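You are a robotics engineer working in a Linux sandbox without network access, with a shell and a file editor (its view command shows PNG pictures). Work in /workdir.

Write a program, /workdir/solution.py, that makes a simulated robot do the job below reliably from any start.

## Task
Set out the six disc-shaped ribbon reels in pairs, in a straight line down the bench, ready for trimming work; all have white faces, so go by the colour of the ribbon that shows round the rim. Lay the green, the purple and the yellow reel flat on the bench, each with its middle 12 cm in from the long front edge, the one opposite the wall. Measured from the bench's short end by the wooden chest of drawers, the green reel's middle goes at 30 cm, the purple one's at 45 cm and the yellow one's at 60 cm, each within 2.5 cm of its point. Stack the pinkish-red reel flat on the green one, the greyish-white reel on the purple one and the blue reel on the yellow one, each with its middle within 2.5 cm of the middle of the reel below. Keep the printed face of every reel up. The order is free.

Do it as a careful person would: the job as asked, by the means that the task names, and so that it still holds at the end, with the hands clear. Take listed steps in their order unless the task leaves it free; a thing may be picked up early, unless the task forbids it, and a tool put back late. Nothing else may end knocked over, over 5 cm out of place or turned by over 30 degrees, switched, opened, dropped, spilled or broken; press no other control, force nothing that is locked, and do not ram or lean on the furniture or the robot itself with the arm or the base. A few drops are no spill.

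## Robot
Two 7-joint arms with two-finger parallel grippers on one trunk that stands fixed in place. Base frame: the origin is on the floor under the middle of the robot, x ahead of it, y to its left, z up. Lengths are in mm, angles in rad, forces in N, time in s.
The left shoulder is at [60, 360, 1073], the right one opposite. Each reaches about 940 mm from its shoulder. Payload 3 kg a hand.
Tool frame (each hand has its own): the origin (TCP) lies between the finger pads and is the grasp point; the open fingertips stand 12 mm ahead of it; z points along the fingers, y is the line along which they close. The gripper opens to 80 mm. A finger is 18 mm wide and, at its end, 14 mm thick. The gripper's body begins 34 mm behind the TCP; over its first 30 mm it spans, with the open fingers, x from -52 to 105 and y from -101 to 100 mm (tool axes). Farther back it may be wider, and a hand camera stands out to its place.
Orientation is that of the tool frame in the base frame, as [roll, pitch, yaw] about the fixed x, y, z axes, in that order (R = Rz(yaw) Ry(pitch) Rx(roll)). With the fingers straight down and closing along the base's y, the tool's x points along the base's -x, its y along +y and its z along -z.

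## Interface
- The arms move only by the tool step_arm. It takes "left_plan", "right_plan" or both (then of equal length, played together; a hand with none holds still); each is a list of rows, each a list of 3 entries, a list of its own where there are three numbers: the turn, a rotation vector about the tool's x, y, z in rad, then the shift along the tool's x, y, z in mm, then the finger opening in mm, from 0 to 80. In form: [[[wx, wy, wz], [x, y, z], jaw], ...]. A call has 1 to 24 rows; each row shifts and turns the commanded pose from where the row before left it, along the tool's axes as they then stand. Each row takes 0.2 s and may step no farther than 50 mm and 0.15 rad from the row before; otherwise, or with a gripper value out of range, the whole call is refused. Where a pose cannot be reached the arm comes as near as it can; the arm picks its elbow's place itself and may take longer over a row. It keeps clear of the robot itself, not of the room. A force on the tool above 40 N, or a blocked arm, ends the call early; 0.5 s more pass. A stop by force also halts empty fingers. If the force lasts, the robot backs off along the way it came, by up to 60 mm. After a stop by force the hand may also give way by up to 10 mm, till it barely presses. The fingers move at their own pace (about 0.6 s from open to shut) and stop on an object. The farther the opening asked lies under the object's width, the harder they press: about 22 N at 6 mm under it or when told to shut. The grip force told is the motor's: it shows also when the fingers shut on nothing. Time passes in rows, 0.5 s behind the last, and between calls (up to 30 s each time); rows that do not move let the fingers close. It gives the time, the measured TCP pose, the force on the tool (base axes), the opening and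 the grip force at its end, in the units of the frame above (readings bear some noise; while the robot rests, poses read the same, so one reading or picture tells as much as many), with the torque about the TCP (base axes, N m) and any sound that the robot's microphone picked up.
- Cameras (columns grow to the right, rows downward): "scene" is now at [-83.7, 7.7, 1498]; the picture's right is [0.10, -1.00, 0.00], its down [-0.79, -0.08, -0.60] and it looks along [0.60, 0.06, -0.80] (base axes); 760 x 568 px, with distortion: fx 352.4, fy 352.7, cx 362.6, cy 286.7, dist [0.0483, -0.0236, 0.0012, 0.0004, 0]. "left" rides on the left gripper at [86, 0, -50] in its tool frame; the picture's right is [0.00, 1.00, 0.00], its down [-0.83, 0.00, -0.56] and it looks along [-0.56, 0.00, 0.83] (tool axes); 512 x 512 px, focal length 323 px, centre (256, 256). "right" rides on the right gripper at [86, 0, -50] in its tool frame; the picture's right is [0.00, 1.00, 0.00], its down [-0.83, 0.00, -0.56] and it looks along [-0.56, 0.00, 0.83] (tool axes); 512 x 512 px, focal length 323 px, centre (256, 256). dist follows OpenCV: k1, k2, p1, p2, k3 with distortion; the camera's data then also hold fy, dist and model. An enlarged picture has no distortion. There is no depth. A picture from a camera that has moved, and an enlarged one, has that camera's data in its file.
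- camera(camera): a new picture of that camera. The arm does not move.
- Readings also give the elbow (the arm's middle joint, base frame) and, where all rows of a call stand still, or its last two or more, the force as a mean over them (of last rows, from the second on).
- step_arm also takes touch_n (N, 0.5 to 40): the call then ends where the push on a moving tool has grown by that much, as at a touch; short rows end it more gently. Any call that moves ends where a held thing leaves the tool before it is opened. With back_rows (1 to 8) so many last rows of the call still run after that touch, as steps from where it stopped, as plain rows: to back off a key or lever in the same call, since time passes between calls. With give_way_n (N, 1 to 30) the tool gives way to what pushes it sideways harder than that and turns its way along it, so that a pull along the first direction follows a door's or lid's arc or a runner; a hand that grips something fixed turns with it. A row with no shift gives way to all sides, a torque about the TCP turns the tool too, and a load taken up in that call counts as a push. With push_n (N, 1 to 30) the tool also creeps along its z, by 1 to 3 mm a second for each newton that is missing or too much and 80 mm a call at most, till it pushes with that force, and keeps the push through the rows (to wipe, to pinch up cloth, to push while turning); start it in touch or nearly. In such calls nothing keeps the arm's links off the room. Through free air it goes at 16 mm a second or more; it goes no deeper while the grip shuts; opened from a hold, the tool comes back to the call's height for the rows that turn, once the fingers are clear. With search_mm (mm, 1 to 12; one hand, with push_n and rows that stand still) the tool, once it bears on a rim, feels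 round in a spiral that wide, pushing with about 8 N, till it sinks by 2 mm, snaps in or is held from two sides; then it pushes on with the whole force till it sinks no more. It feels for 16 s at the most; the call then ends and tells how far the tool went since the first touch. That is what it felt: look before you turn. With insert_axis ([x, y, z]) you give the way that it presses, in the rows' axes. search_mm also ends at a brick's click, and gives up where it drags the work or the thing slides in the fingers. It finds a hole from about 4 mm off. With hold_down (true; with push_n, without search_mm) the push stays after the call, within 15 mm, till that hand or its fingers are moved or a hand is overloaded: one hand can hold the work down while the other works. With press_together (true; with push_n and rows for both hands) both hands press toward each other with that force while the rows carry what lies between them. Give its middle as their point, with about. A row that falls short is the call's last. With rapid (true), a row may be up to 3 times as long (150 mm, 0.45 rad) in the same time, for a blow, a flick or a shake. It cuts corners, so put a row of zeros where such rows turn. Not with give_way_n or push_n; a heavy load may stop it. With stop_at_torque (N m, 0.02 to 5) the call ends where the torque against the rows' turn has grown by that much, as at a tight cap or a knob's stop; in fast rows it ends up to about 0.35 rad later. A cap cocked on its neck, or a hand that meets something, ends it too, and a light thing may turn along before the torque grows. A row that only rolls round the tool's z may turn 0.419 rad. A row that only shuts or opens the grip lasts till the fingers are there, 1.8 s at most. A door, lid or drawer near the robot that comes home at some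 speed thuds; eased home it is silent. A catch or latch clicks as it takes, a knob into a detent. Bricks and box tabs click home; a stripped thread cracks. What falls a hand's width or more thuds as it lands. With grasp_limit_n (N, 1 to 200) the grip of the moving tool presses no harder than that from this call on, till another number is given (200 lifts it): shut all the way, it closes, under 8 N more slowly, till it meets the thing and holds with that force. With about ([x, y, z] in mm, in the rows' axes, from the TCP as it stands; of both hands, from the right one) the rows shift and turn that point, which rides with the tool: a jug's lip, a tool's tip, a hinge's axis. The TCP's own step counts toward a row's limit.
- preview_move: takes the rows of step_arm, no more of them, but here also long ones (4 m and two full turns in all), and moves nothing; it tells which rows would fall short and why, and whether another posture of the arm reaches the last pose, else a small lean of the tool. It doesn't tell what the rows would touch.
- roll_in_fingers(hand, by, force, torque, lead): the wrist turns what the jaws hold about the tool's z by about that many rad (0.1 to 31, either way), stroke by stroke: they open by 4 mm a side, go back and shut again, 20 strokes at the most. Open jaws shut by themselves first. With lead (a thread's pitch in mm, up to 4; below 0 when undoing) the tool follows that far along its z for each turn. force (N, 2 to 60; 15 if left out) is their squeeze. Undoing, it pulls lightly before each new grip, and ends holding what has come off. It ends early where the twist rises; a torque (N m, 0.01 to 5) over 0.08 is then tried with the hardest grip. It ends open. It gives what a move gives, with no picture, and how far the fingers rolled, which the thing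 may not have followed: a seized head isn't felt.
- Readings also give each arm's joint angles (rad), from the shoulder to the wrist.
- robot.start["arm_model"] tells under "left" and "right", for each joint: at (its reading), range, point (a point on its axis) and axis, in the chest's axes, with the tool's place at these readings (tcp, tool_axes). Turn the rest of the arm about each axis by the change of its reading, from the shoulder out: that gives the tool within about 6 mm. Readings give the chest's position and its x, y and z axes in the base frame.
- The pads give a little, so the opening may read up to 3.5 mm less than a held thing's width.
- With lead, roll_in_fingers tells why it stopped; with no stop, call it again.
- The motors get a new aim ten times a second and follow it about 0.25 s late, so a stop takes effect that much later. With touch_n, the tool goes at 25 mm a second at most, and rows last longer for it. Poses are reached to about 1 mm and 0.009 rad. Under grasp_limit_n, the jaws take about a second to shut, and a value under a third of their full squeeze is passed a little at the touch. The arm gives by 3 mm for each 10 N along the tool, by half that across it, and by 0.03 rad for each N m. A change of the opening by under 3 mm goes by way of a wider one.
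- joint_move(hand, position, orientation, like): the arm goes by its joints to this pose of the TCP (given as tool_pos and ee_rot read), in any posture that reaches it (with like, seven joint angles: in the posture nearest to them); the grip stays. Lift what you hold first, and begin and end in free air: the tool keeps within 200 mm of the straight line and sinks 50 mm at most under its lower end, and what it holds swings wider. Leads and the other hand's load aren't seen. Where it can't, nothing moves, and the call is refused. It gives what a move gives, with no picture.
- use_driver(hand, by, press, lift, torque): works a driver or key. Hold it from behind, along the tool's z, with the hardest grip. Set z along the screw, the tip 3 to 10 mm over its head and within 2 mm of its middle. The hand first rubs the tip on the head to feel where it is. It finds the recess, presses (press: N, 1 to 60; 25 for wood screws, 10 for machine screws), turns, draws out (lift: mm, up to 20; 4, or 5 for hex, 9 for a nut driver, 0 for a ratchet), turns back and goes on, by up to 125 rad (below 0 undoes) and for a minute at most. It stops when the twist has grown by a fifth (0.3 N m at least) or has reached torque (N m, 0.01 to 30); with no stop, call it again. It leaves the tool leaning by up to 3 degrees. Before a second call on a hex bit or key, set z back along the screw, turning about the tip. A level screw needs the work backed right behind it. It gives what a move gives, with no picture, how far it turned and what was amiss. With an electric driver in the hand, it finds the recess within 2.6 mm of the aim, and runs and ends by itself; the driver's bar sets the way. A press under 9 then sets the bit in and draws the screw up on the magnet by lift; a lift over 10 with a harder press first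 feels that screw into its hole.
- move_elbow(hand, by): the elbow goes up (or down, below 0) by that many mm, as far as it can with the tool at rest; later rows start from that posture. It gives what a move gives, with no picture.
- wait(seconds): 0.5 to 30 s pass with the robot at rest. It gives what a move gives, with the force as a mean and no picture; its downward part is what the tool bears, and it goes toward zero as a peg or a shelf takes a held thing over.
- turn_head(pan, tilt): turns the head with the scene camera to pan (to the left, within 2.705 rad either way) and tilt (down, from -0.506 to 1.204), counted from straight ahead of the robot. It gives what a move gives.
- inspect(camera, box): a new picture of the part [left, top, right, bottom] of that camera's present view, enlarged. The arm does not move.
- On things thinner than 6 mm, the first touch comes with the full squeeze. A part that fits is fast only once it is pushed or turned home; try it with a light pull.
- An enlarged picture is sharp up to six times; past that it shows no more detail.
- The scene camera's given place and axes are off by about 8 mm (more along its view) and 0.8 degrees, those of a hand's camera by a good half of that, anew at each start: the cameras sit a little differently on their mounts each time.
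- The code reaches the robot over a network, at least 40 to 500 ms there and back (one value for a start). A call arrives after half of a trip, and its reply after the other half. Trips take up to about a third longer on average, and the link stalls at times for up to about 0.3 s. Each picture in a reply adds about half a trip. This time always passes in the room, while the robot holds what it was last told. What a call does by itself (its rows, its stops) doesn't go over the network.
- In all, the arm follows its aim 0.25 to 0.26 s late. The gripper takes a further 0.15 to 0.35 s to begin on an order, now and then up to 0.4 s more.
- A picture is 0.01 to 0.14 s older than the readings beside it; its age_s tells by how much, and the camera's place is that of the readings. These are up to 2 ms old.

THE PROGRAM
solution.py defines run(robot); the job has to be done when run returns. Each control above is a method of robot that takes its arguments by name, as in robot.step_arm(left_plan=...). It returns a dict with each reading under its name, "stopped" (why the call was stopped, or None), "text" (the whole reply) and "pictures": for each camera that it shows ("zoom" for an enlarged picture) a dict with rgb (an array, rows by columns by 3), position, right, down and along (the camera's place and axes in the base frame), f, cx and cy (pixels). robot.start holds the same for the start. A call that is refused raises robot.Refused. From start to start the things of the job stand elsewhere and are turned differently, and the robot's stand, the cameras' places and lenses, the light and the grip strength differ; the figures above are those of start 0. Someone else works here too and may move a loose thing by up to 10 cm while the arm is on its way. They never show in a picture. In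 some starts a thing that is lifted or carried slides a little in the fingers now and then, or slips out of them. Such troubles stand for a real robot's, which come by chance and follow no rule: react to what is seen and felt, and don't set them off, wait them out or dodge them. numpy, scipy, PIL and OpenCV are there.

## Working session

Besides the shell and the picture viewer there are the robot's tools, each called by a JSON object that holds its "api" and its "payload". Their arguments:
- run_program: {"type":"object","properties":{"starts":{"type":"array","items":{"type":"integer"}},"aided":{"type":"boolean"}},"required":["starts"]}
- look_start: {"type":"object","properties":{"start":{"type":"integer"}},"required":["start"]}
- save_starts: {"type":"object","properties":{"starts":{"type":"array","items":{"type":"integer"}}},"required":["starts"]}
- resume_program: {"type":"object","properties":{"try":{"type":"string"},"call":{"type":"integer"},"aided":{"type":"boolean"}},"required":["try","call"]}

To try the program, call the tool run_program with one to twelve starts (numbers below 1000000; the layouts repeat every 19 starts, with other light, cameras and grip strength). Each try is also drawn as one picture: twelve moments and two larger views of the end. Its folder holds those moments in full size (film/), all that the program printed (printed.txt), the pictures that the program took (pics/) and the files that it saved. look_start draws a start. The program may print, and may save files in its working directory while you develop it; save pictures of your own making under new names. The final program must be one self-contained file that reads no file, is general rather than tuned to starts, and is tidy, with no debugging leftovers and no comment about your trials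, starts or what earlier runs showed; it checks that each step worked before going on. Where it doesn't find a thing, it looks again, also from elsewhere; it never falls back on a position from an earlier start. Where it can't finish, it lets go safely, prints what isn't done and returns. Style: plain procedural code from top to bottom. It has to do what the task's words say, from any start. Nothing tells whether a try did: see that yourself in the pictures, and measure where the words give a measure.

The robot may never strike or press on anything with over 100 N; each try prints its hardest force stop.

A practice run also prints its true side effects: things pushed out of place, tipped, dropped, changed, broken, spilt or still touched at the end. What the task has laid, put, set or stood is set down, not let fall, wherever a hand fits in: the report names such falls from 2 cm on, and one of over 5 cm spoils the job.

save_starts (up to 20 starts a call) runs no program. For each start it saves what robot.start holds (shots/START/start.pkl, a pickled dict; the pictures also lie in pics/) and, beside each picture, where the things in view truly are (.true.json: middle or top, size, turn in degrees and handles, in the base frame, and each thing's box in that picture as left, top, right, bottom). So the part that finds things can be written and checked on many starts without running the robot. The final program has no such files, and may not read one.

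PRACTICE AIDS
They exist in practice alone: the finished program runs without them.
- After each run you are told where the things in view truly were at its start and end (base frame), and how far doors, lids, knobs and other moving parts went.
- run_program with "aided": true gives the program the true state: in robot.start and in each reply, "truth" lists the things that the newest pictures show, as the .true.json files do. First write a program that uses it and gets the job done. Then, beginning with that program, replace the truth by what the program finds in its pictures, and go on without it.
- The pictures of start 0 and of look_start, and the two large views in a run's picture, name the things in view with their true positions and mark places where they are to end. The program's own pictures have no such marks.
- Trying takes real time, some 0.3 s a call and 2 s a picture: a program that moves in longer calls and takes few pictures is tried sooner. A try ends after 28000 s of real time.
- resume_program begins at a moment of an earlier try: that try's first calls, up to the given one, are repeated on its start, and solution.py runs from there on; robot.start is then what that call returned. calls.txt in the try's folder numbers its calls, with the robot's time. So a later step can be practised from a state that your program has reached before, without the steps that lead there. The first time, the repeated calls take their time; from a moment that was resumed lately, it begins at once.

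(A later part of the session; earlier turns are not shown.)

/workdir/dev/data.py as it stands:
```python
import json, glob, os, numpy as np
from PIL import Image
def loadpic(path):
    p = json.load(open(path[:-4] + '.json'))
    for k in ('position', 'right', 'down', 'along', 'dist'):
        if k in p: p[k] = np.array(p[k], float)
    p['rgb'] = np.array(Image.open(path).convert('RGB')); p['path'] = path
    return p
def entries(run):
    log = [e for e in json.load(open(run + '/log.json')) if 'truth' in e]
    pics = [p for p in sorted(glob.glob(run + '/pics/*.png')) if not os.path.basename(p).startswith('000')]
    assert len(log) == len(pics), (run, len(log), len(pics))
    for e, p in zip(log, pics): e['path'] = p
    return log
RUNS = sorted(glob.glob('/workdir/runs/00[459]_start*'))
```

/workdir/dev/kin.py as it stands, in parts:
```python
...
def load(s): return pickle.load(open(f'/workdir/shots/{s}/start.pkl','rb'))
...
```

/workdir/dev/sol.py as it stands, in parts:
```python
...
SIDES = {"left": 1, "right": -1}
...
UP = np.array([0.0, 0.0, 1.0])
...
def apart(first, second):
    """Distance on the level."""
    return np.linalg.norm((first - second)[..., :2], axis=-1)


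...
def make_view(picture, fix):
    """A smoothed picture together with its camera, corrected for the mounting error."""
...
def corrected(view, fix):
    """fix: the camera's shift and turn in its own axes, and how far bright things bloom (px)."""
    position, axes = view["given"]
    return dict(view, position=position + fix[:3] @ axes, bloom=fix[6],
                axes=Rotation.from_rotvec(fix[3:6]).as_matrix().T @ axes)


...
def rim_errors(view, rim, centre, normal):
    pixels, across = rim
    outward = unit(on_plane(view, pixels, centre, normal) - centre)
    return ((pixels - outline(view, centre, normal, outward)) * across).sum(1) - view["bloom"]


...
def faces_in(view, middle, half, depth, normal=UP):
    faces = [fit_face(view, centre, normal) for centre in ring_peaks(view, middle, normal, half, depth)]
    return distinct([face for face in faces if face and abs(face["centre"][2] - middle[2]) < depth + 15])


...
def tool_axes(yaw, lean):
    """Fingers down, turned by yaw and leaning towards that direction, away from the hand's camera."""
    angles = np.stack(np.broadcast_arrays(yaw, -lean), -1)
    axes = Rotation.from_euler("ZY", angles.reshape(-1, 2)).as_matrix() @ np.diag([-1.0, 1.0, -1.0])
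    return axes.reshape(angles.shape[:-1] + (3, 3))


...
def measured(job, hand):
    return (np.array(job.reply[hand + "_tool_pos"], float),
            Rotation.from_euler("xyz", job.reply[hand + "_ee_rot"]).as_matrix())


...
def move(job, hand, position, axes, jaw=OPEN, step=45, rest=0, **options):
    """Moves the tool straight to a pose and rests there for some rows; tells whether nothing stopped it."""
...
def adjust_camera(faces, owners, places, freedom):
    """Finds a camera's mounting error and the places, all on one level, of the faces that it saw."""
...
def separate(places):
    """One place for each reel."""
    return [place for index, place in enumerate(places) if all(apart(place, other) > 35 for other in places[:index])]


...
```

```bash
cd /workdir/runs/013_start7 && ls; awk '$2>270 && $2<292 || $2>495 && $2<585' calls.txt | cut -c1-200; grep -E "^ *(275|283|501|505|506) " log.txt | cut -c1-300; cat printed.txt | head; cat ../../dev/q2.py | head -60
```

```text
calls.txt
film
film.png
log.txt
pics
printed.txt
solution.py
112 270.9 s step_arm
113 271.2 s camera
114 273.6 s step_arm
115 275.4 s step_arm
116 277.2 s step_arm
117 278.8 s step_arm
118 279.9 s step_arm
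119 281.0 s step_arm
120 283.2 s step_arm
121 285.3 s step_arm
122 287.0 s step_arm
123 289.0 s step_arm
201 495.9 s step_arm
202 497.1 s step_arm
203 497.4 s camera
204 499.3 s step_arm
205 501.1 s step_arm
206 502.9 s step_arm
207 504.1 s step_arm
208 505.0 s step_arm
209 506.5 s step_arm
210 507.7 s step_arm
211 509.9 s step_arm
212 511.9 s step_arm
213 514.5 s step_arm
214 515.5 s step_arm
215 515.7 s inspect
216 516.1 s inspect
217 516.5 s inspect
218 523.2 s step_arm
219 523.5 s camera
220 529.4 s step_arm
221 529.7 s camera
222 533.6 s step_arm
223 536.6 s step_arm
224 536.8 s camera
225 539.7 s step_arm
226 539.9 s camera
227 544.0 s step_arm
228 578.2 s step_arm
229 579.2 s step_arm
230 579.5 s camera
231 580.8 s step_arm
232 582.5 s step_arm
233 584.5 s step_arm
   275 pick_up True w 69.9 z 797.5 
   275 plan_route [[706.1, -270.5, 835.3], [745.0, -252.1, 835.3], [758.0, -246.0, 835.3]] 
   283 move STOP stopped in row 1 (right hand): the force on the tool passed its limit at 40 N (the reading 
   283 lower_to_touch 811.8 w 38.8 
   501 pick_up True w 69.7 z 806.4 
   501 plan_route [[724.7, -34.5, 835.3], [746.3, -20.3, 835.3], [828.0, -6.0, 835.3]] 
   505 settle_on FAIL [-95.9, -22.2, -16.9] 
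   506 lower_to_touch 809.7 w 69.7 
Not done: these reels are not in place: red, grey, yellow, blue
import numpy as np, cv2, json
from data import loadpic
out=[]
for n in range(79):
    p=loadpic(f'/workdir/shots/{n}/pics/000_scene.png')
    T=[t for c in ('scene','left','right') for t in json.load(open(f'/workdir/shots/{n}/pics/000_{c}.true.json'))['things'] if 'strip' in t['name']]
    if not T: continue
    ex=T[0]['top'][0]-130; ey=T[0]['top'][1]-900
    res=[]
    for y in (ey+150,ey+450,ey+750):
        P=np.array([[ex+d,y+k,780.] for d in np.arange(-70,60,2) for k in (-20,0,20)])
        d=P-p['position']; L=np.c_[d@p['right'],d@p['down'],d@p['along']]
        K=np.array([[p['f'],0,p['cx']-.5],[0,p.get('fy',p['f']),p['cy']-.5],[0,0,1]])
        uv=cv2.projectPoints(L,np.zeros(3),np.zeros(3),K,p.get('dist',np.zeros(5)))[0].astype(np.float32)
        s=np.log(cv2.remap(p['rgb'].astype(np.float32),uv,None,cv2.INTER_LINEAR).reshape(-1,3,3).mean(1)+10)
        b=s[:,1]; g=b[2:]-b[:-2]
        half=(np.median(b[-12:])+np.median(b[:8]))/2
        i=np.argmax(b>np.median(b[:8])+0.2)
        res.append((s[min(i+20,64)]-s[min(i+6,64)]).max())
    out.append((n,np.round(res,2)))
out.sort(key=lambda o:np.median(o[1]))
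for o in out[:8]+out[-2:]: print(o)
```

View /workdir/runs/013_start7/film.png

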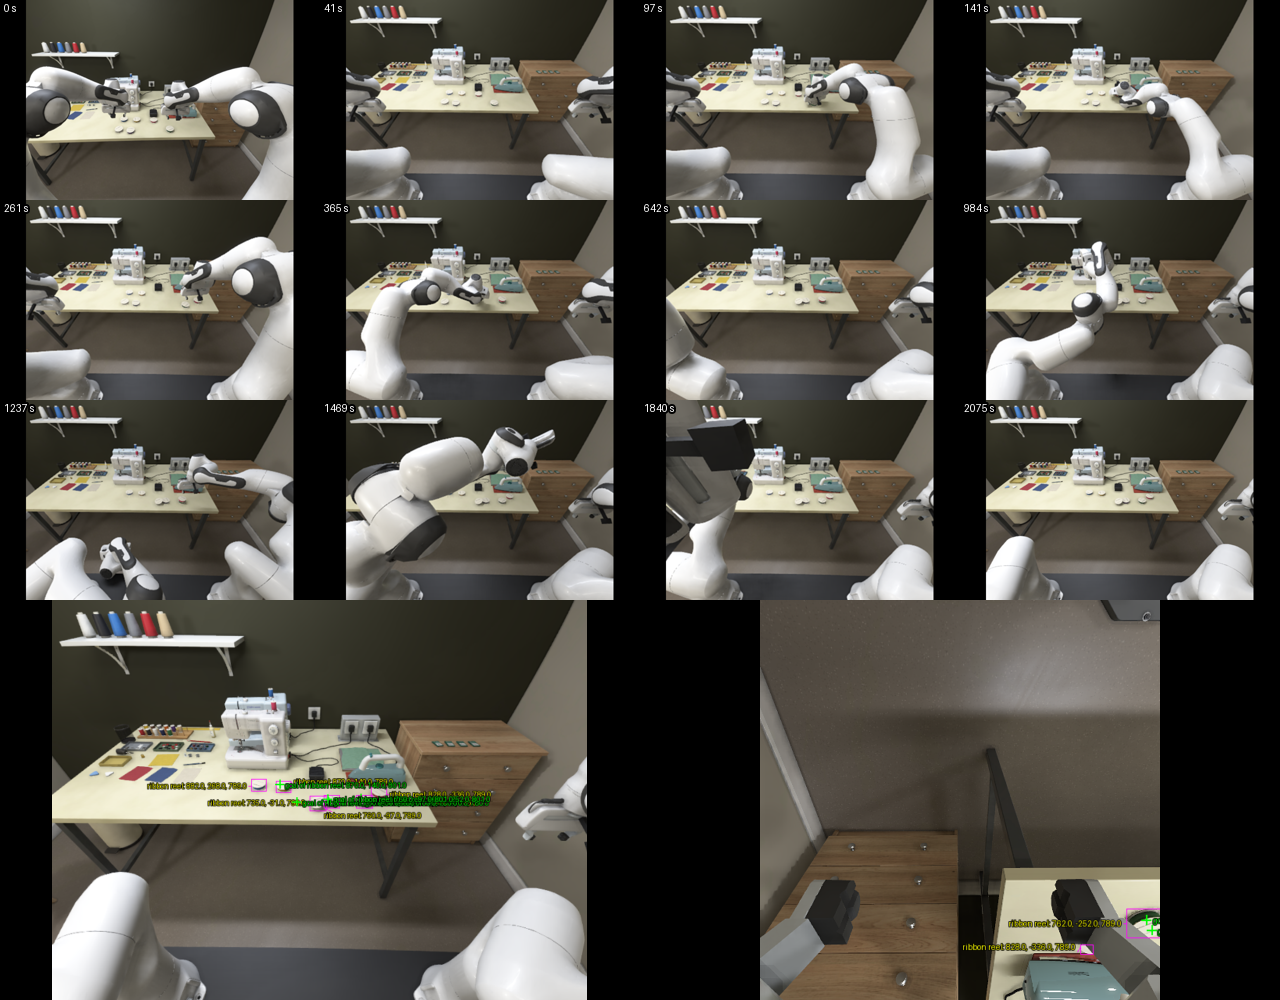

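```bash
cd /workdir/dev && cat > probe.py <<'EOF'


def run(robot):
    job = SimpleNamespace(robot=robot, reply=robot.start, bench=779.9)
    job.aim = {hand: measured(job, hand) for hand in SIDES}
    hand = "left"
    print(robot.start["text"][:900]); print([k for k in robot.start])
    p, R = job.aim[hand]
    route = [(np.array([724.7, -34.5, 835.3]), tool_axes(np.radians(-221), np.radians(-30))),
             (np.array([746.3, -20.3, 835.3]), tool_axes(np.radians(-219.5), np.radians(-30))),
             (np.array([828.0, -6.0, 835.3]), tool_axes(np.radians(-215), np.radians(-30)))]
    rows = []
    for q, Q in route:
        rows.append([Rotation.from_matrix(R.T @ Q).as_rotvec().tolist(), (R.T @ (q - p)).tolist(), 0]); p, R = q, Q
    r = robot.preview_move(left_plan=rows); print("PREVIEW", {k: v for k, v in r.items() if k != "pictures"})
    for q, Q in route:
        move(job, hand, q, Q, jaw=0, step=22)
        print("MOVE", job.reply["stopped"], job.reply["left_tool_pos"], job.reply["left_joint angles"], job.reply["text"][:500].split("left_tool_pos")[0])
    print(job.reply["text"])
    print({k: (v["at"], v["range"]) if isinstance(v, dict) and "at" in v else v for k, v in robot.start.get("arm_model", {}).get("left", {}).items()})
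EOF
cat sol.py probe.py > ../solution.py; cat kin.py | head -70
```

```text
import pickle, json, numpy as np
from scipy.spatial.transform import Rotation as Rot
from scipy.optimize import least_squares
def load(s): return pickle.load(open(f'/workdir/shots/{s}/start.pkl','rb'))
def truth(s):
    seen={}
    for c in ['scene','left','right']:
        for t in json.load(open(f'/workdir/shots/{s}/pics/000_{c}.true.json'))['things']:
            seen[(t['name'],tuple(t.get('centre',t.get('top'))))]=t
    return list(seen.values())
def fk(m,q,chest=np.array([0,0,1073.1])):
    R=np.eye(3);t=np.zeros(3)
    for i in range(7):
        a=np.array(m['axis'][i]);p=np.array(m['point'][i]);r=Rot.from_rotvec(a/np.linalg.norm(a)*(q[i]-m['at'][i])).as_matrix()
        t=t+R@(p-r@p);R=R@r
    return R@np.array(m['tcp'])+t+chest, R@np.array(m['tool_axes']).T
def ori(head,lean,flip):
    R=Rot.from_euler('z',head).as_matrix()@Rot.from_euler('y',-lean).as_matrix()@np.diag([-1,1,-1.])
    return R@np.diag([-1,-1,1.]) if flip else R
def ik(m,p,R,q0):
    lo,hi=np.array(m['range']).T
    def f(q):
        pp,RR=fk(m,q); return np.r_[pp-p,300*Rot.from_matrix(RR@R.T).as_rotvec(),0.01*(q-q0)]
    r=least_squares(f,np.clip(q0,lo+1e-3,hi-1e-3),bounds=(lo,hi),max_nfev=60); return r.x,np.linalg.norm(r.fun[:6])
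if __name__=='__main__':
    d=load(0)
    for s in range(19):
        T=truth(s); st=[t for t in T if 'strip' in t['name']][0]['top']
        ex,ey=st[0]-130,st[1]-900
        out=[]
        for t in T:
            if t['name']=='ribbon reel':
                c=t['centre']; out.append((int(c[0]-ex),int(c[1]-ey),int(np.hypot(c[0]-60,c[1]-360)),int(np.hypot(c[0]-60,c[1]+360))))
        print(s,(ex,ey),sorted(out,key=lambda a:a[1]),'goals',[(int(np.hypot(ex+60,ey+g-360)),int(np.hypot(ex+60,ey+g+360))) for g in (300,450,600)])
    m=d['arm_model']['left']
    for flip in (0,1):
      for lean in (0,10,15,20,25,30,35,40,45):
        q=np.array(m['at']); q[6]-=np.pi*flip
        for r in range(700,930,4):
            p=np.array([60+r*np.cos(-.4),360+r*np.sin(-.4),796]); q,e=ik(m,p,ori(-.4,np.radians(lean),flip),q)
            if e>0.3: break
        print(flip,lean,r,q.round(2))
```

{"api": "resume_program", "payload": {"try": "013_start7", "call": 205}}

```text
start 7: the program ran to its end; ended at 503 s after 4 calls; force stops 0; side effects: ribbon white is still touched; picture: runs/014_start7/film.png
truly, at the start (base frame, mm): ribbon reel middle [729.0, -173.0, 789.0], turned 116.0 degrees; bench front strip top [770.0, 350.0, 780.0], turned -90.0 degrees; ribbon reel middle [720.0, 180.0, 789.0], turned -90.0 degrees; ribbon reel middle [870.0, 140.0, 789.0], turned 11.0 degrees; ribbon reel middle [860.0, -30.0, 789.0], turned -90.0 degrees; ribbon reel middle [737.0, 286.0, 789.0], turned -45.0 degrees; ribbon reel middle [882.0, 268.0, 789.0], turned 67.0 degrees; front machine stitch dial middle [1046.0, 192.0, 1010.0], turned to 0.0 degrees (shut 0.0, open 180.0); iron heat dial middle [955.0, -350.0, 865.0], turned to 0.0 degrees (shut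 0.0, open 270.0); front machine stitch length dial middle [1046.0, 192.0, 944.0], turned to 40.0 degrees (shut 0.0, open 120.0); front machine reverse lever middle [1045.0, 192.0, 890.0], slid to -0.0 (shut 0.0, open 13.0); iron middle [955.0, -335.0, 862.0], turned -90.0 degrees; sewing pedal middle [971.0, -30.0, 810.0], turned to -0.0 degrees (shut 0.0, open 10.0); silicone iron rest middle [955.0, -326.0, 783.0], turned -90.0 degrees; foot control middle [980.0, -30.0, 791.0], turned -90.0 degrees
truly, at the end (base frame, mm): ribbon reel middle [756.0, -229.0, 789.0], turned 112.0 degrees; bench front strip top [770.0, 350.0, 780.0], turned -90.0 degrees; ribbon reel middle [758.0, -98.0, 789.0], turned -158.0 degrees; ribbon reel middle [870.0, 140.0, 789.0], turned 11.0 degrees; ribbon reel middle [777.0, -308.0, 789.0], turned -147.0 degrees; ribbon reel middle [735.0, -28.0, 810.0], turned -71.0 degrees; ribbon reel middle [882.0, 268.0, 789.0], turned 67.0 degrees; sewing pedal middle [971.0, -30.0, 810.0], turned to -0.0 degrees (shut 0.0, open 10.0); foot control middle [980.0, -30.0, 791.0], turned -90.0 degrees; silicone iron rest middle [955.0, -326.0, 783.0], turned -90.0 degrees; front machine reverse lever middle [1045.0, 192.0, 890.0], slid to -0.0 (shut 0.0, open 13.0); iron middle [955.0, -335.0, 862.0], turned -90.0 degrees; foot control cord middle [1124.0, -49.0, 786.0]; iron heat dial middle [955.0, -350.0, 865.0], turned to 0.0 degrees (shut 0.0, open 270.0); front machine stitch length dial middle [1046.0, 192.0, 944.0], turned to 40.0 degrees (shut 0.0, open 120.0); front machine stitch dial middle [1046.0, 192.0, 1010.0], turned to 0.0 degrees (shut 0.0, open 180.0)
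truly, parts that move: front machine stitch dial turns from 0 (shut) to 180 (open) degrees: 0 at the start, 0 to 0 on the way, 0 at the end; iron heat dial turns from 0 (shut) to 270 (open) degrees: 0 at the start, 0 to 0 on the way, 0 at the end; front machine stitch length dial turns from 0 (shut) to 120 (open) degrees: 40 at the start, 40 to 40 on the way, 40 at the end; front machine reverse lever slides from 0 (shut) to 13 (open) mm: -0 at the start, -0 to -0 on the way, -0 at the end; sewing pedal turns from 0 (shut) to 10 (open) degrees: -0 at the start, -0 to -0 on the way, -0 at the end; tweezers leg turns from 0 (shut) to 3 (open) degrees: -0 at the start, -0 to -0 on the way, -0 at the end; front machine bobbin cover slides from 0 (shut) to 32 (open) mm: 0 at the start, 0 to 0 on the way, 0 at the end; front machine handwheel turns from 0 (shut) to 360 (open) degrees: -0 at the start, -0 to -0 on the way, -0 at the end
ngles', 'right_elbow', "left joints allow a turn about the tool's z of", 'chest position', 'chest axes', 'head pan, tilt', 'pictures', 'arm_model']
PREVIEW {'stopped': None, 'text': 'left hand would fall short: row 1, 2, 3 (row 1: joint 6 at its end (1 is at the shoulder); short by 17.0 mm and 0.175 rad; another posture of the arm reaches the last pose)', 'left hand would fall short': 'row 1, 2, 3 (row 1: joint 6 at its end (1 is at the shoulder); short by 17.0 mm and 0.175 rad; another posture of the arm reaches the last pose)'}
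MOVE None [724.4, -35.8, 819.3] [0.497, 1.264, -0.175, 0.702, -2.499, -0.585, -0.628] t: 500.9

MOVE None [732.1, -27.4, 819.1] [0.419, 1.311, 0.058, 0.595, -2.85, -0.592, -0.459] t: 502.3

MOVE None [734.0, -26.6, 820.4] [0.415, 1.307, 0.061, 0.6, -2.845, -0.585, -0.459] t: 503.2

t: 503.2
left_tool_pos: [734.0, -26.6, 820.4]
left_ee_rot: [3.076, -0.699, -0.653]
left_ft_force: [0.0, 0.3, -0.6]
left_torque: [0.01, 0.03, 0.0]
left_gripper_width: 69.8
left_finger_force: 42.7
left_joint angles: [0.415, 1.307, 0.061, 0.6, -2.845, -0.585, -0.459]
left_elbow: [358.7, 221.2, 1079.0]
left hand out of reach, approached as far as the arm can: row 1 (row 1: joint 5, 6 at its end (1 is at the shoulder); short by 6.0 mm and 0.0 rad)
right_tool_pos: [383.1, -601.5, 1016.8]
right_ee_rot: [-3.135, -0.003, -3.134]
right_ft_force: [-0.1, 0.0, 0.1]
right_torque: [0.0, 0.0, 0.0]
right_gripper_width: 80.1
right_finger_force: 0.1
right_joint angles: [0.197, -0.532, -0.819, 2.588, -0.469, 0.988, -0.281]
right_elbow: [-35.8, -439.1, 1374.2]
left joints allow a turn about the tool's z of: [3.142, -2.793]
chest position: [-0.1, 0.1, 1073.2]
chest axes: [[1.0, 0.0, 0.0001], [0.0, 1.0, 0.0], [-0.0001, 0.0, 1.0]]
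head pan, tilt: [-0.002, 0.721]
{'at': [0.11833, 0.22235, 0.07767, 1.94866, -0.02077, 0.97145, 0.2056], 'range': [[-2.86234, 2.86234], [-1.72788, 1.72788], [-2.86234, 2.86234], [0.10472, 3.03687], [-2.86234, 2.86234], [-0.57596, 3.12414], [-3.64774, 2.07694]], 'point': [[60.0, 360.0, 0.0], [60.0, 360.0, 0.0], [129.2, 351.8, 308.2], [208.1, 335.9, 290.1], [564.4, 263.3, 141.5], [564.4, 263.3, 141.5], [650.5, 245.3, 34.5]], 'axis': [[0.0, 0.0, -1.0], [0.118, 0.993, 0.0], [-0.219, 0.026, -0.9754], [0.1929, 0.9811, -0.0171], [-0.8082, 0.1688, 0.5642], [0.2044, 0.9789, 0.0], [0.0, 0.0, 1.0]], 'slides': [False, False, False, False, False, False, False], 'tcp': [650.5, 245.3, -65.5], 'tool_axes': [[-1.0, 0.0001, 0.0], [0.0001, 1.0, 0.0], [0.0, 0.0, -1.0]]}
```

```bash
cd /workdir/dev && cat > d5.py <<'EOF'
from data import *; from sol import *
import sys
run='/workdir/runs/013_start12'; hand='left'; near=np.array([655,295,798.])
pics=sorted(glob.glob(run+f'/pics/*_{hand}.png'))[1:7]
faces=[]; ims=[]
for p in pics:
    pic=loadpic(p); F=[f for f in faces_in(make_view(pic,np.zeros(7)),near,(230,230),30)]
    print(p[-12:],pic['f'],pic['position'].round(),[(*f['centre'].round(1).tolist(),round(float(f['support']),2)) for f in F]); faces+=[f for f in F if f['support']>0.8]; ims.append(pic['rgb'])
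places = np.array(separate([face["centre"] for face in faces]))
places[:, 2] = np.median([face["centre"][2] for face in faces])
owners = [apart(places, face["centre"]).argmin() for face in faces]
fix,pl,fits=adjust_camera(faces, owners, places, 50); print(fix.round(3),pl.round(1),fits)
print([np.median(np.abs(rim_errors(corrected(f['view'],fix),f['rim'],pl[o],UP))).round(2) for f,o in zip(faces,owners)])
Image.fromarray(np.vstack([np.hstack(ims[:3]),np.hstack(ims[3:])])).save('/tmp/v.png')
EOF
OMP_NUM_THREADS=1 python d5.py; python -c "
import pickle,numpy as np
C=pickle.load(open('/tmp/cal.pkl','rb'))
for r,c in C.items(): print(r[-11:],round(c['top'],1),c['left'].round(3).tolist(),c['right'].round(3).tolist())"; grep -h calibrate_hand ../runs/01*/log.txt | awk '{print $3,$6}' | tr '\n' ' '
```

```text
011_left.png 322.6 [ 452.  232. 1041.] [(618.1, 177.3, 805.9, 1.0), (654.6, 292.9, 804.7, 1.0), (739.7, 157.6, 806.2, 1.0), (773.9, 266.2, 805.2, 1.0)]
013_left.png 322.6 [546. 129. 943.] [(620.2, 176.4, 806.0, 0.99), (776.6, 265.9, 806.1, 0.94), (656.5, 292.9, 805.3, 0.93), (741.8, 156.9, 806.9, 0.92)]
016_left.png 322.6 [589. 257. 941.] [(617.9, 181.3, 805.6, 1.0), (739.8, 161.5, 805.1, 1.0)]
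018_left.png 322.6 [484. 136. 952.] [(618.9, 178.6, 805.2, 1.0)]
021_left.png 322.6 [533. 290. 951.] [(739.0, 158.4, 806.9, 1.0), (653.4, 293.5, 805.8, 0.99), (773.6, 266.7, 805.8, 0.96), (617.2, 178.5, 807.0, 0.94)]
023_left.png 322.6 [519. 208. 886.] [(738.7, 159.2, 804.8, 0.94), (614.9, 179.3, 805.3, 0.93)]
[ 1.359e+00 -2.148e+00  9.067e+00  4.000e-03  7.000e-03 -1.000e-03
 -2.700e-01] [[621.  179.9 797.5]
 [656.1 295.1 797.5]
 [742.1 160.9 797.5]
 [775.2 269.  797.5]] [ True  True  True  True  True  True  True  True  True  True  True  True
  True  True  True  True  True]
[np.float64(0.09), np.float64(0.07), np.float64(0.12), np.float64(0.15), np.float64(0.22), np.float64(0.19), np.float64(0.2), np.float64(0.15), np.float64(0.25), np.float64(0.2), np.float64(0.26), np.float64(0.15), np.float64(0.15), np.float64(0.14), np.float64(0.18), np.float64(0.22), np.float64(0.29)]
/004_start1 798.7 [-0.426, -4.091, 6.03, -0.002, -0.003, 0.003, -0.247] [-2.505, 0.422, -3.539, -0.003, -0.005, -0.002, -0.27]
/004_start2 798.3 [-1.281, 1.23, -2.561, -0.006, 0.004, -0.008, -0.29] [-3.876, -1.796, -1.984, 0.0, 0.005, 0.001, -0.311]
/004_start7 798.7 [0.812, -3.012, 0.865, 0.006, 0.003, 0.001, -0.309] [2.341, -0.111, -2.427, 0.001, -0.001, 0.002, -0.312]
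005_start12 798.5 [0.993, -1.176, 8.122, 0.004, 0.008, -0.001, -0.248] [-1.998, -1.071, -0.164, 0.004, -0.004, -0.0, -0.305]
005_start16 798.2 [-1.156, 5.258, -6.513, 0.003, 0.001, 0.006, -0.227] [0.885, -2.419, 2.468, 0.008, -0.006, -0.002, -0.19]
/005_start3 798.1 [-2.911, 2.943, -11.342, 0.001, 0.002, -0.005, -0.251] [-1.654, -1.494, 2.944, -0.004, 0.003, -0.0, -0.26]
/005_start5 798.1 [1.106, 3.256, -7.564, 0.002, -0.001, -0.004, -0.301] [1.152, 0.046, 4.545, -0.002, 0.005, 0.005, -0.282]
/005_start8 797.9 [0.966, -0.159, 0.549, -0.006, 0.01, 0.006, -0.354] [-0.471, 3.302, -0.68, -0.0, 0.004, -0.007, -0.142]
/005_start9 797.9 [-2.654, 4.693, 1.798, 0.003, -0.006, 0.001, -0.294] [0.93, 5.662, -5.42, 0.001, 0.003, -0.005, -0.382]
009_start31 798.1 [1.213, 1.046, 8.599, 0.003, -0.01, -0.005, -0.295] [-4.949, -3.53, 2.543, 0.002, 0.002, -0.004, -0.186]
009_start44 798.1 [-0.959, -1.482, 9.845, -0.004, -0.004, 0.001, -0.126] [-2.045, -2.816, 5.56, -0.003, 0.006, 0.001, -0.187]
009_start47 798.0 [1.413, -7.417, 2.605, 0.001, 0.001, -0.007, 0.025] [-1.993, -7.961, 2.174, -0.002, 0.006, 0.002, -0.191]
009_start50 799.1 [3.697, -1.734, -3.013, 0.001, 0.005, 0.001, -0.28] [-5.634, -1.891, 2.649, -0.0, 0.007, -0.001, -0.21]
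009_start59 798.0 [-0.955, -2.946, 4.525, -0.009, -0.007, -0.001, -0.311] [0.486, -0.698, -7.877, -0.005, -0.012, -0.003, -0.277]
left 796.8], right 797.8]] left 798.4], right 798.4]] left 797.8], right 798.7], left 797.7], right 797.3]] left 796.8], right 798.5], left 798.0], right 798.2], left 797.7], right 797.8], left 799.0], right 798.4], left 799.5], right 796.4]] left 798.1], right 797.4]] left 798.0], right 798.4], left 804.1], right 798.7]] left 798.3], right 798.7], left 798.5], right 797.8], left 798.8], right 798.4], 
```

View /tmp/v.png

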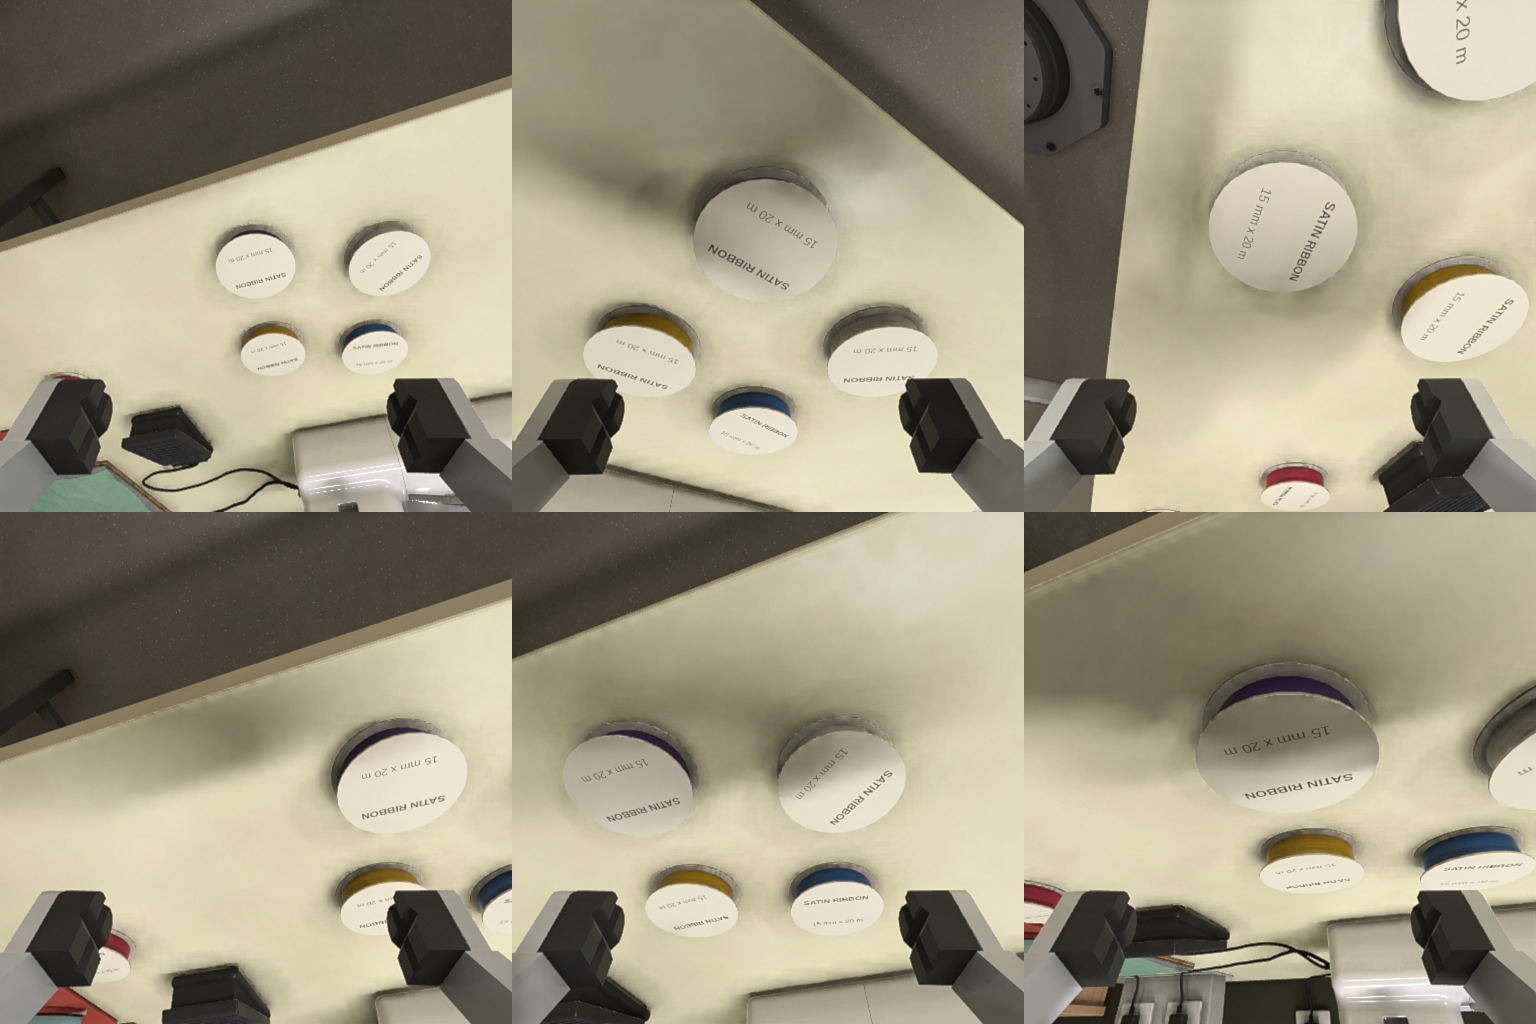

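```bash
cd /workdir/dev && cat > d6.py <<'EOF'
from data import *; from sol import *
import sol, time, pickle
from multiprocessing import Pool
cv2.setNumThreads(1)
def new_adjust(faces, owners, places, freedom):
    def moved(x):
        return places + np.c_[x[8:].reshape(-1, 2), np.full(len(places), x[7])]
    def errors(x):
        return [rim_errors(corrected(face["view"], x[:7]), face["rim"], moved(x)[owner], UP) for face, owner in zip(faces, owners)]
    priors = np.r_[8, 8, 14, 0.016, 0.016, 0.016, 0.4, np.full(1 + 2 * len(places), freedom)]
    x = np.zeros(len(priors))
    for scatter in (40, 10, 3, 1.5, 0.8, 0.8):
        weights = 0.5 / np.hypot(1, np.concatenate(errors(x)) / scatter)
        x = least_squares(lambda x: np.r_[weights * np.concatenate(errors(x)), x / priors], x, method="lm", x_scale=priors).x
    return x[:7], moved(x), np.array([np.median(np.abs(e)) < 0.8 for e in errors(x)])
def one(a):
    run,hand,k=a
    pics=[loadpic(p) for p in sorted(glob.glob(run+f'/pics/*_{hand}.png'))[1:7]]
    out=''
    for jit in ((0,0,0),(3,-4,6)):
        p=pics[1]; ax=np.array([p['right'],p['down'],p['along']])
        near=p['position']+np.array([0,0.83*86+0.56*170*-1,0.56*86+0.83*170])@ax+jit
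        faces=[f for p in pics for f in faces_in(make_view(p,np.zeros(7)),near,(230,230),30) if f['support']>0.8]
        places = np.array(separate([face["centre"] for face in faces])); places[:, 2] = np.median([face["centre"][2] for face in faces])
        owners = [apart(places, face["centre"]).argmin() for face in faces]
        for fn in (adjust_camera,new_adjust):
            t0=time.time(); fix,pl,fits=fn(faces, owners, places, 50); out+=f" {pl[0,2]:.1f}({fits.sum()}/{len(fits)},{time.time()-t0:.1f}s)"
    print(run[-11:],hand,out,flush=True)
if __name__=='__main__':
    runs=sorted(glob.glob('/workdir/runs/01[0-3]_start*'))
    Pool(2).map(one,[(r,h,0) for r in runs for h in SIDES],1)
EOF
time OMP_NUM_THREADS=1 python d6.py
```

```text
/010_start4 right  797.8(6/6,0.2s) 797.8(6/6,0.2s) 797.8(6/6,0.1s) 797.8(6/6,0.2s)
/010_start4 left  796.8(17/17,1.0s) 796.8(17/17,1.4s) 797.0(18/18,1.0s) 797.0(18/18,1.4s)
/010_start6 left  798.4(16/16,0.7s) 798.4(16/16,1.2s) 798.4(16/16,0.6s) 798.4(16/16,1.0s)
/010_start6 right  798.4(6/6,0.2s) 798.3(6/6,0.3s) 798.4(6/6,0.2s) 798.3(6/6,0.4s)
/011_start2 left  797.8(16/16,0.6s) 797.8(16/16,1.1s) 797.8(16/16,0.5s) 797.8(16/16,1.0s)
/011_start2 right  798.7(9/9,0.4s) 798.7(9/9,0.7s) 798.7(9/9,0.3s) 798.7(9/9,0.5s)
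011_start44 right  797.3(6/6,0.1s) 797.3(6/6,0.2s) 797.3(6/6,0.1s) 797.3(6/6,0.3s)
011_start44 left  797.7(18/18,0.7s) 797.7(18/18,1.3s) 797.7(18/18,0.8s) 797.7(18/18,1.2s)
011_start47 right  798.5(10/10,0.4s) 798.6(10/10,0.4s) 798.6(10/10,0.4s) 798.6(10/10,0.5s)
011_start47 left  796.9(22/22,1.1s) 796.8(22/22,1.4s) 796.9(22/22,1.2s) 796.8(22/22,2.3s)
011_start50 right  798.2(10/10,0.5s) 798.2(10/10,0.8s) 798.1(10/10,0.2s) 798.1(10/10,0.6s)
/012_start1 left  799.4(18/18,1.0s) 799.5(18/18,1.6s) 801.2(18/18,1.2s) 801.1(18/18,1.5s)
/012_start1 right  796.4(6/6,0.3s) 796.7(6/6,0.4s) 796.6(6/6,0.3s) 796.8(6/6,0.3s)
012_start50 left  798.0(19/19,0.8s) 798.0(19/19,1.3s) 798.0(19/19,0.9s) 798.0(19/19,1.5s)
012_start50 right  798.4(10/10,0.5s) 798.4(10/10,0.7s) 798.4(10/10,0.4s) 798.4(10/10,0.7s)
013_start12 right  798.5(7/7,0.3s) 798.4(7/7,0.5s) 798.3(7/7,0.3s) 798.2(7/7,0.5s)
013_start12 left  803.8(14/14,0.6s) 804.0(14/14,1.1s) 799.6(17/17,1.0s) 799.5(17/17,1.4s)
013_start59 left  798.3(19/19,1.0s) 798.3(19/19,1.5s) 798.3(19/19,0.8s) 798.3(19/19,1.5s)
013_start59 right  798.6(12/12,0.4s) 798.6(12/12,0.8s) 798.6(12/12,0.5s) 798.6(12/12,0.9s)
/013_start7 right  797.8(9/9,0.4s) 797.8(9/9,0.7s) 797.8(9/9,0.3s) 797.7(9/9,0.5s)
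/013_start7 left  798.5(19/19,1.0s) 798.5(19/19,1.7s) 798.5(19/19,1.2s) 798.5(19/19,1.7s)
/013_start9 right  798.4(9/9,0.3s) 798.3(9/9,0.5s) 798.4(9/9,0.3s) 798.3(9/9,0.5s)
/013_start9 left  798.8(19/19,0.9s) 798.8(19/19,1.8s) 798.8(19/19,0.9s) 798.7(19/19,1.6s)
numpy/_core/fromnumeric.py:3860: RuntimeWarning: Mean of empty slice.
  return _methods._mean(a, axis=axis, dtype=dtype,
numpy/_core/_methods.py:144: RuntimeWarning: invalid value encountered in scalar divide
  ret = ret.dtype.type(ret / rcount)
multiprocessing.pool.RemoteTraceback: 
"""
Traceback (most recent call last):
  File "/workdir/dev/d6.py", line 24, in one
    places = np.array(separate([face["centre"] for face in faces])); places[:, 2] = np.median([face["centre"][2] for face in faces])
                                                                     ~~~~~~^^^^^^
IndexError: too many indices for array: array is 1-dimensional, but 2 were indexed
"""

The above exception was the direct cause of the following exception:

Traceback (most recent call last):
  File "/workdir/dev/d6.py", line 31, in <module>
    Pool(2).map(one,[(r,h,0) for r in runs for h in SIDES],1)
    ~~~~~~~~~~~^^^^^^^^^^^^^^^^^^^^^^^^^^^^^^^^^^^^^^^^^^^^^^
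IndexError: too many indices for array: array is 1-dimensional, but 2 were indexed

real	2m35.428s
user	4m29.946s
sys	0m30.974s
```

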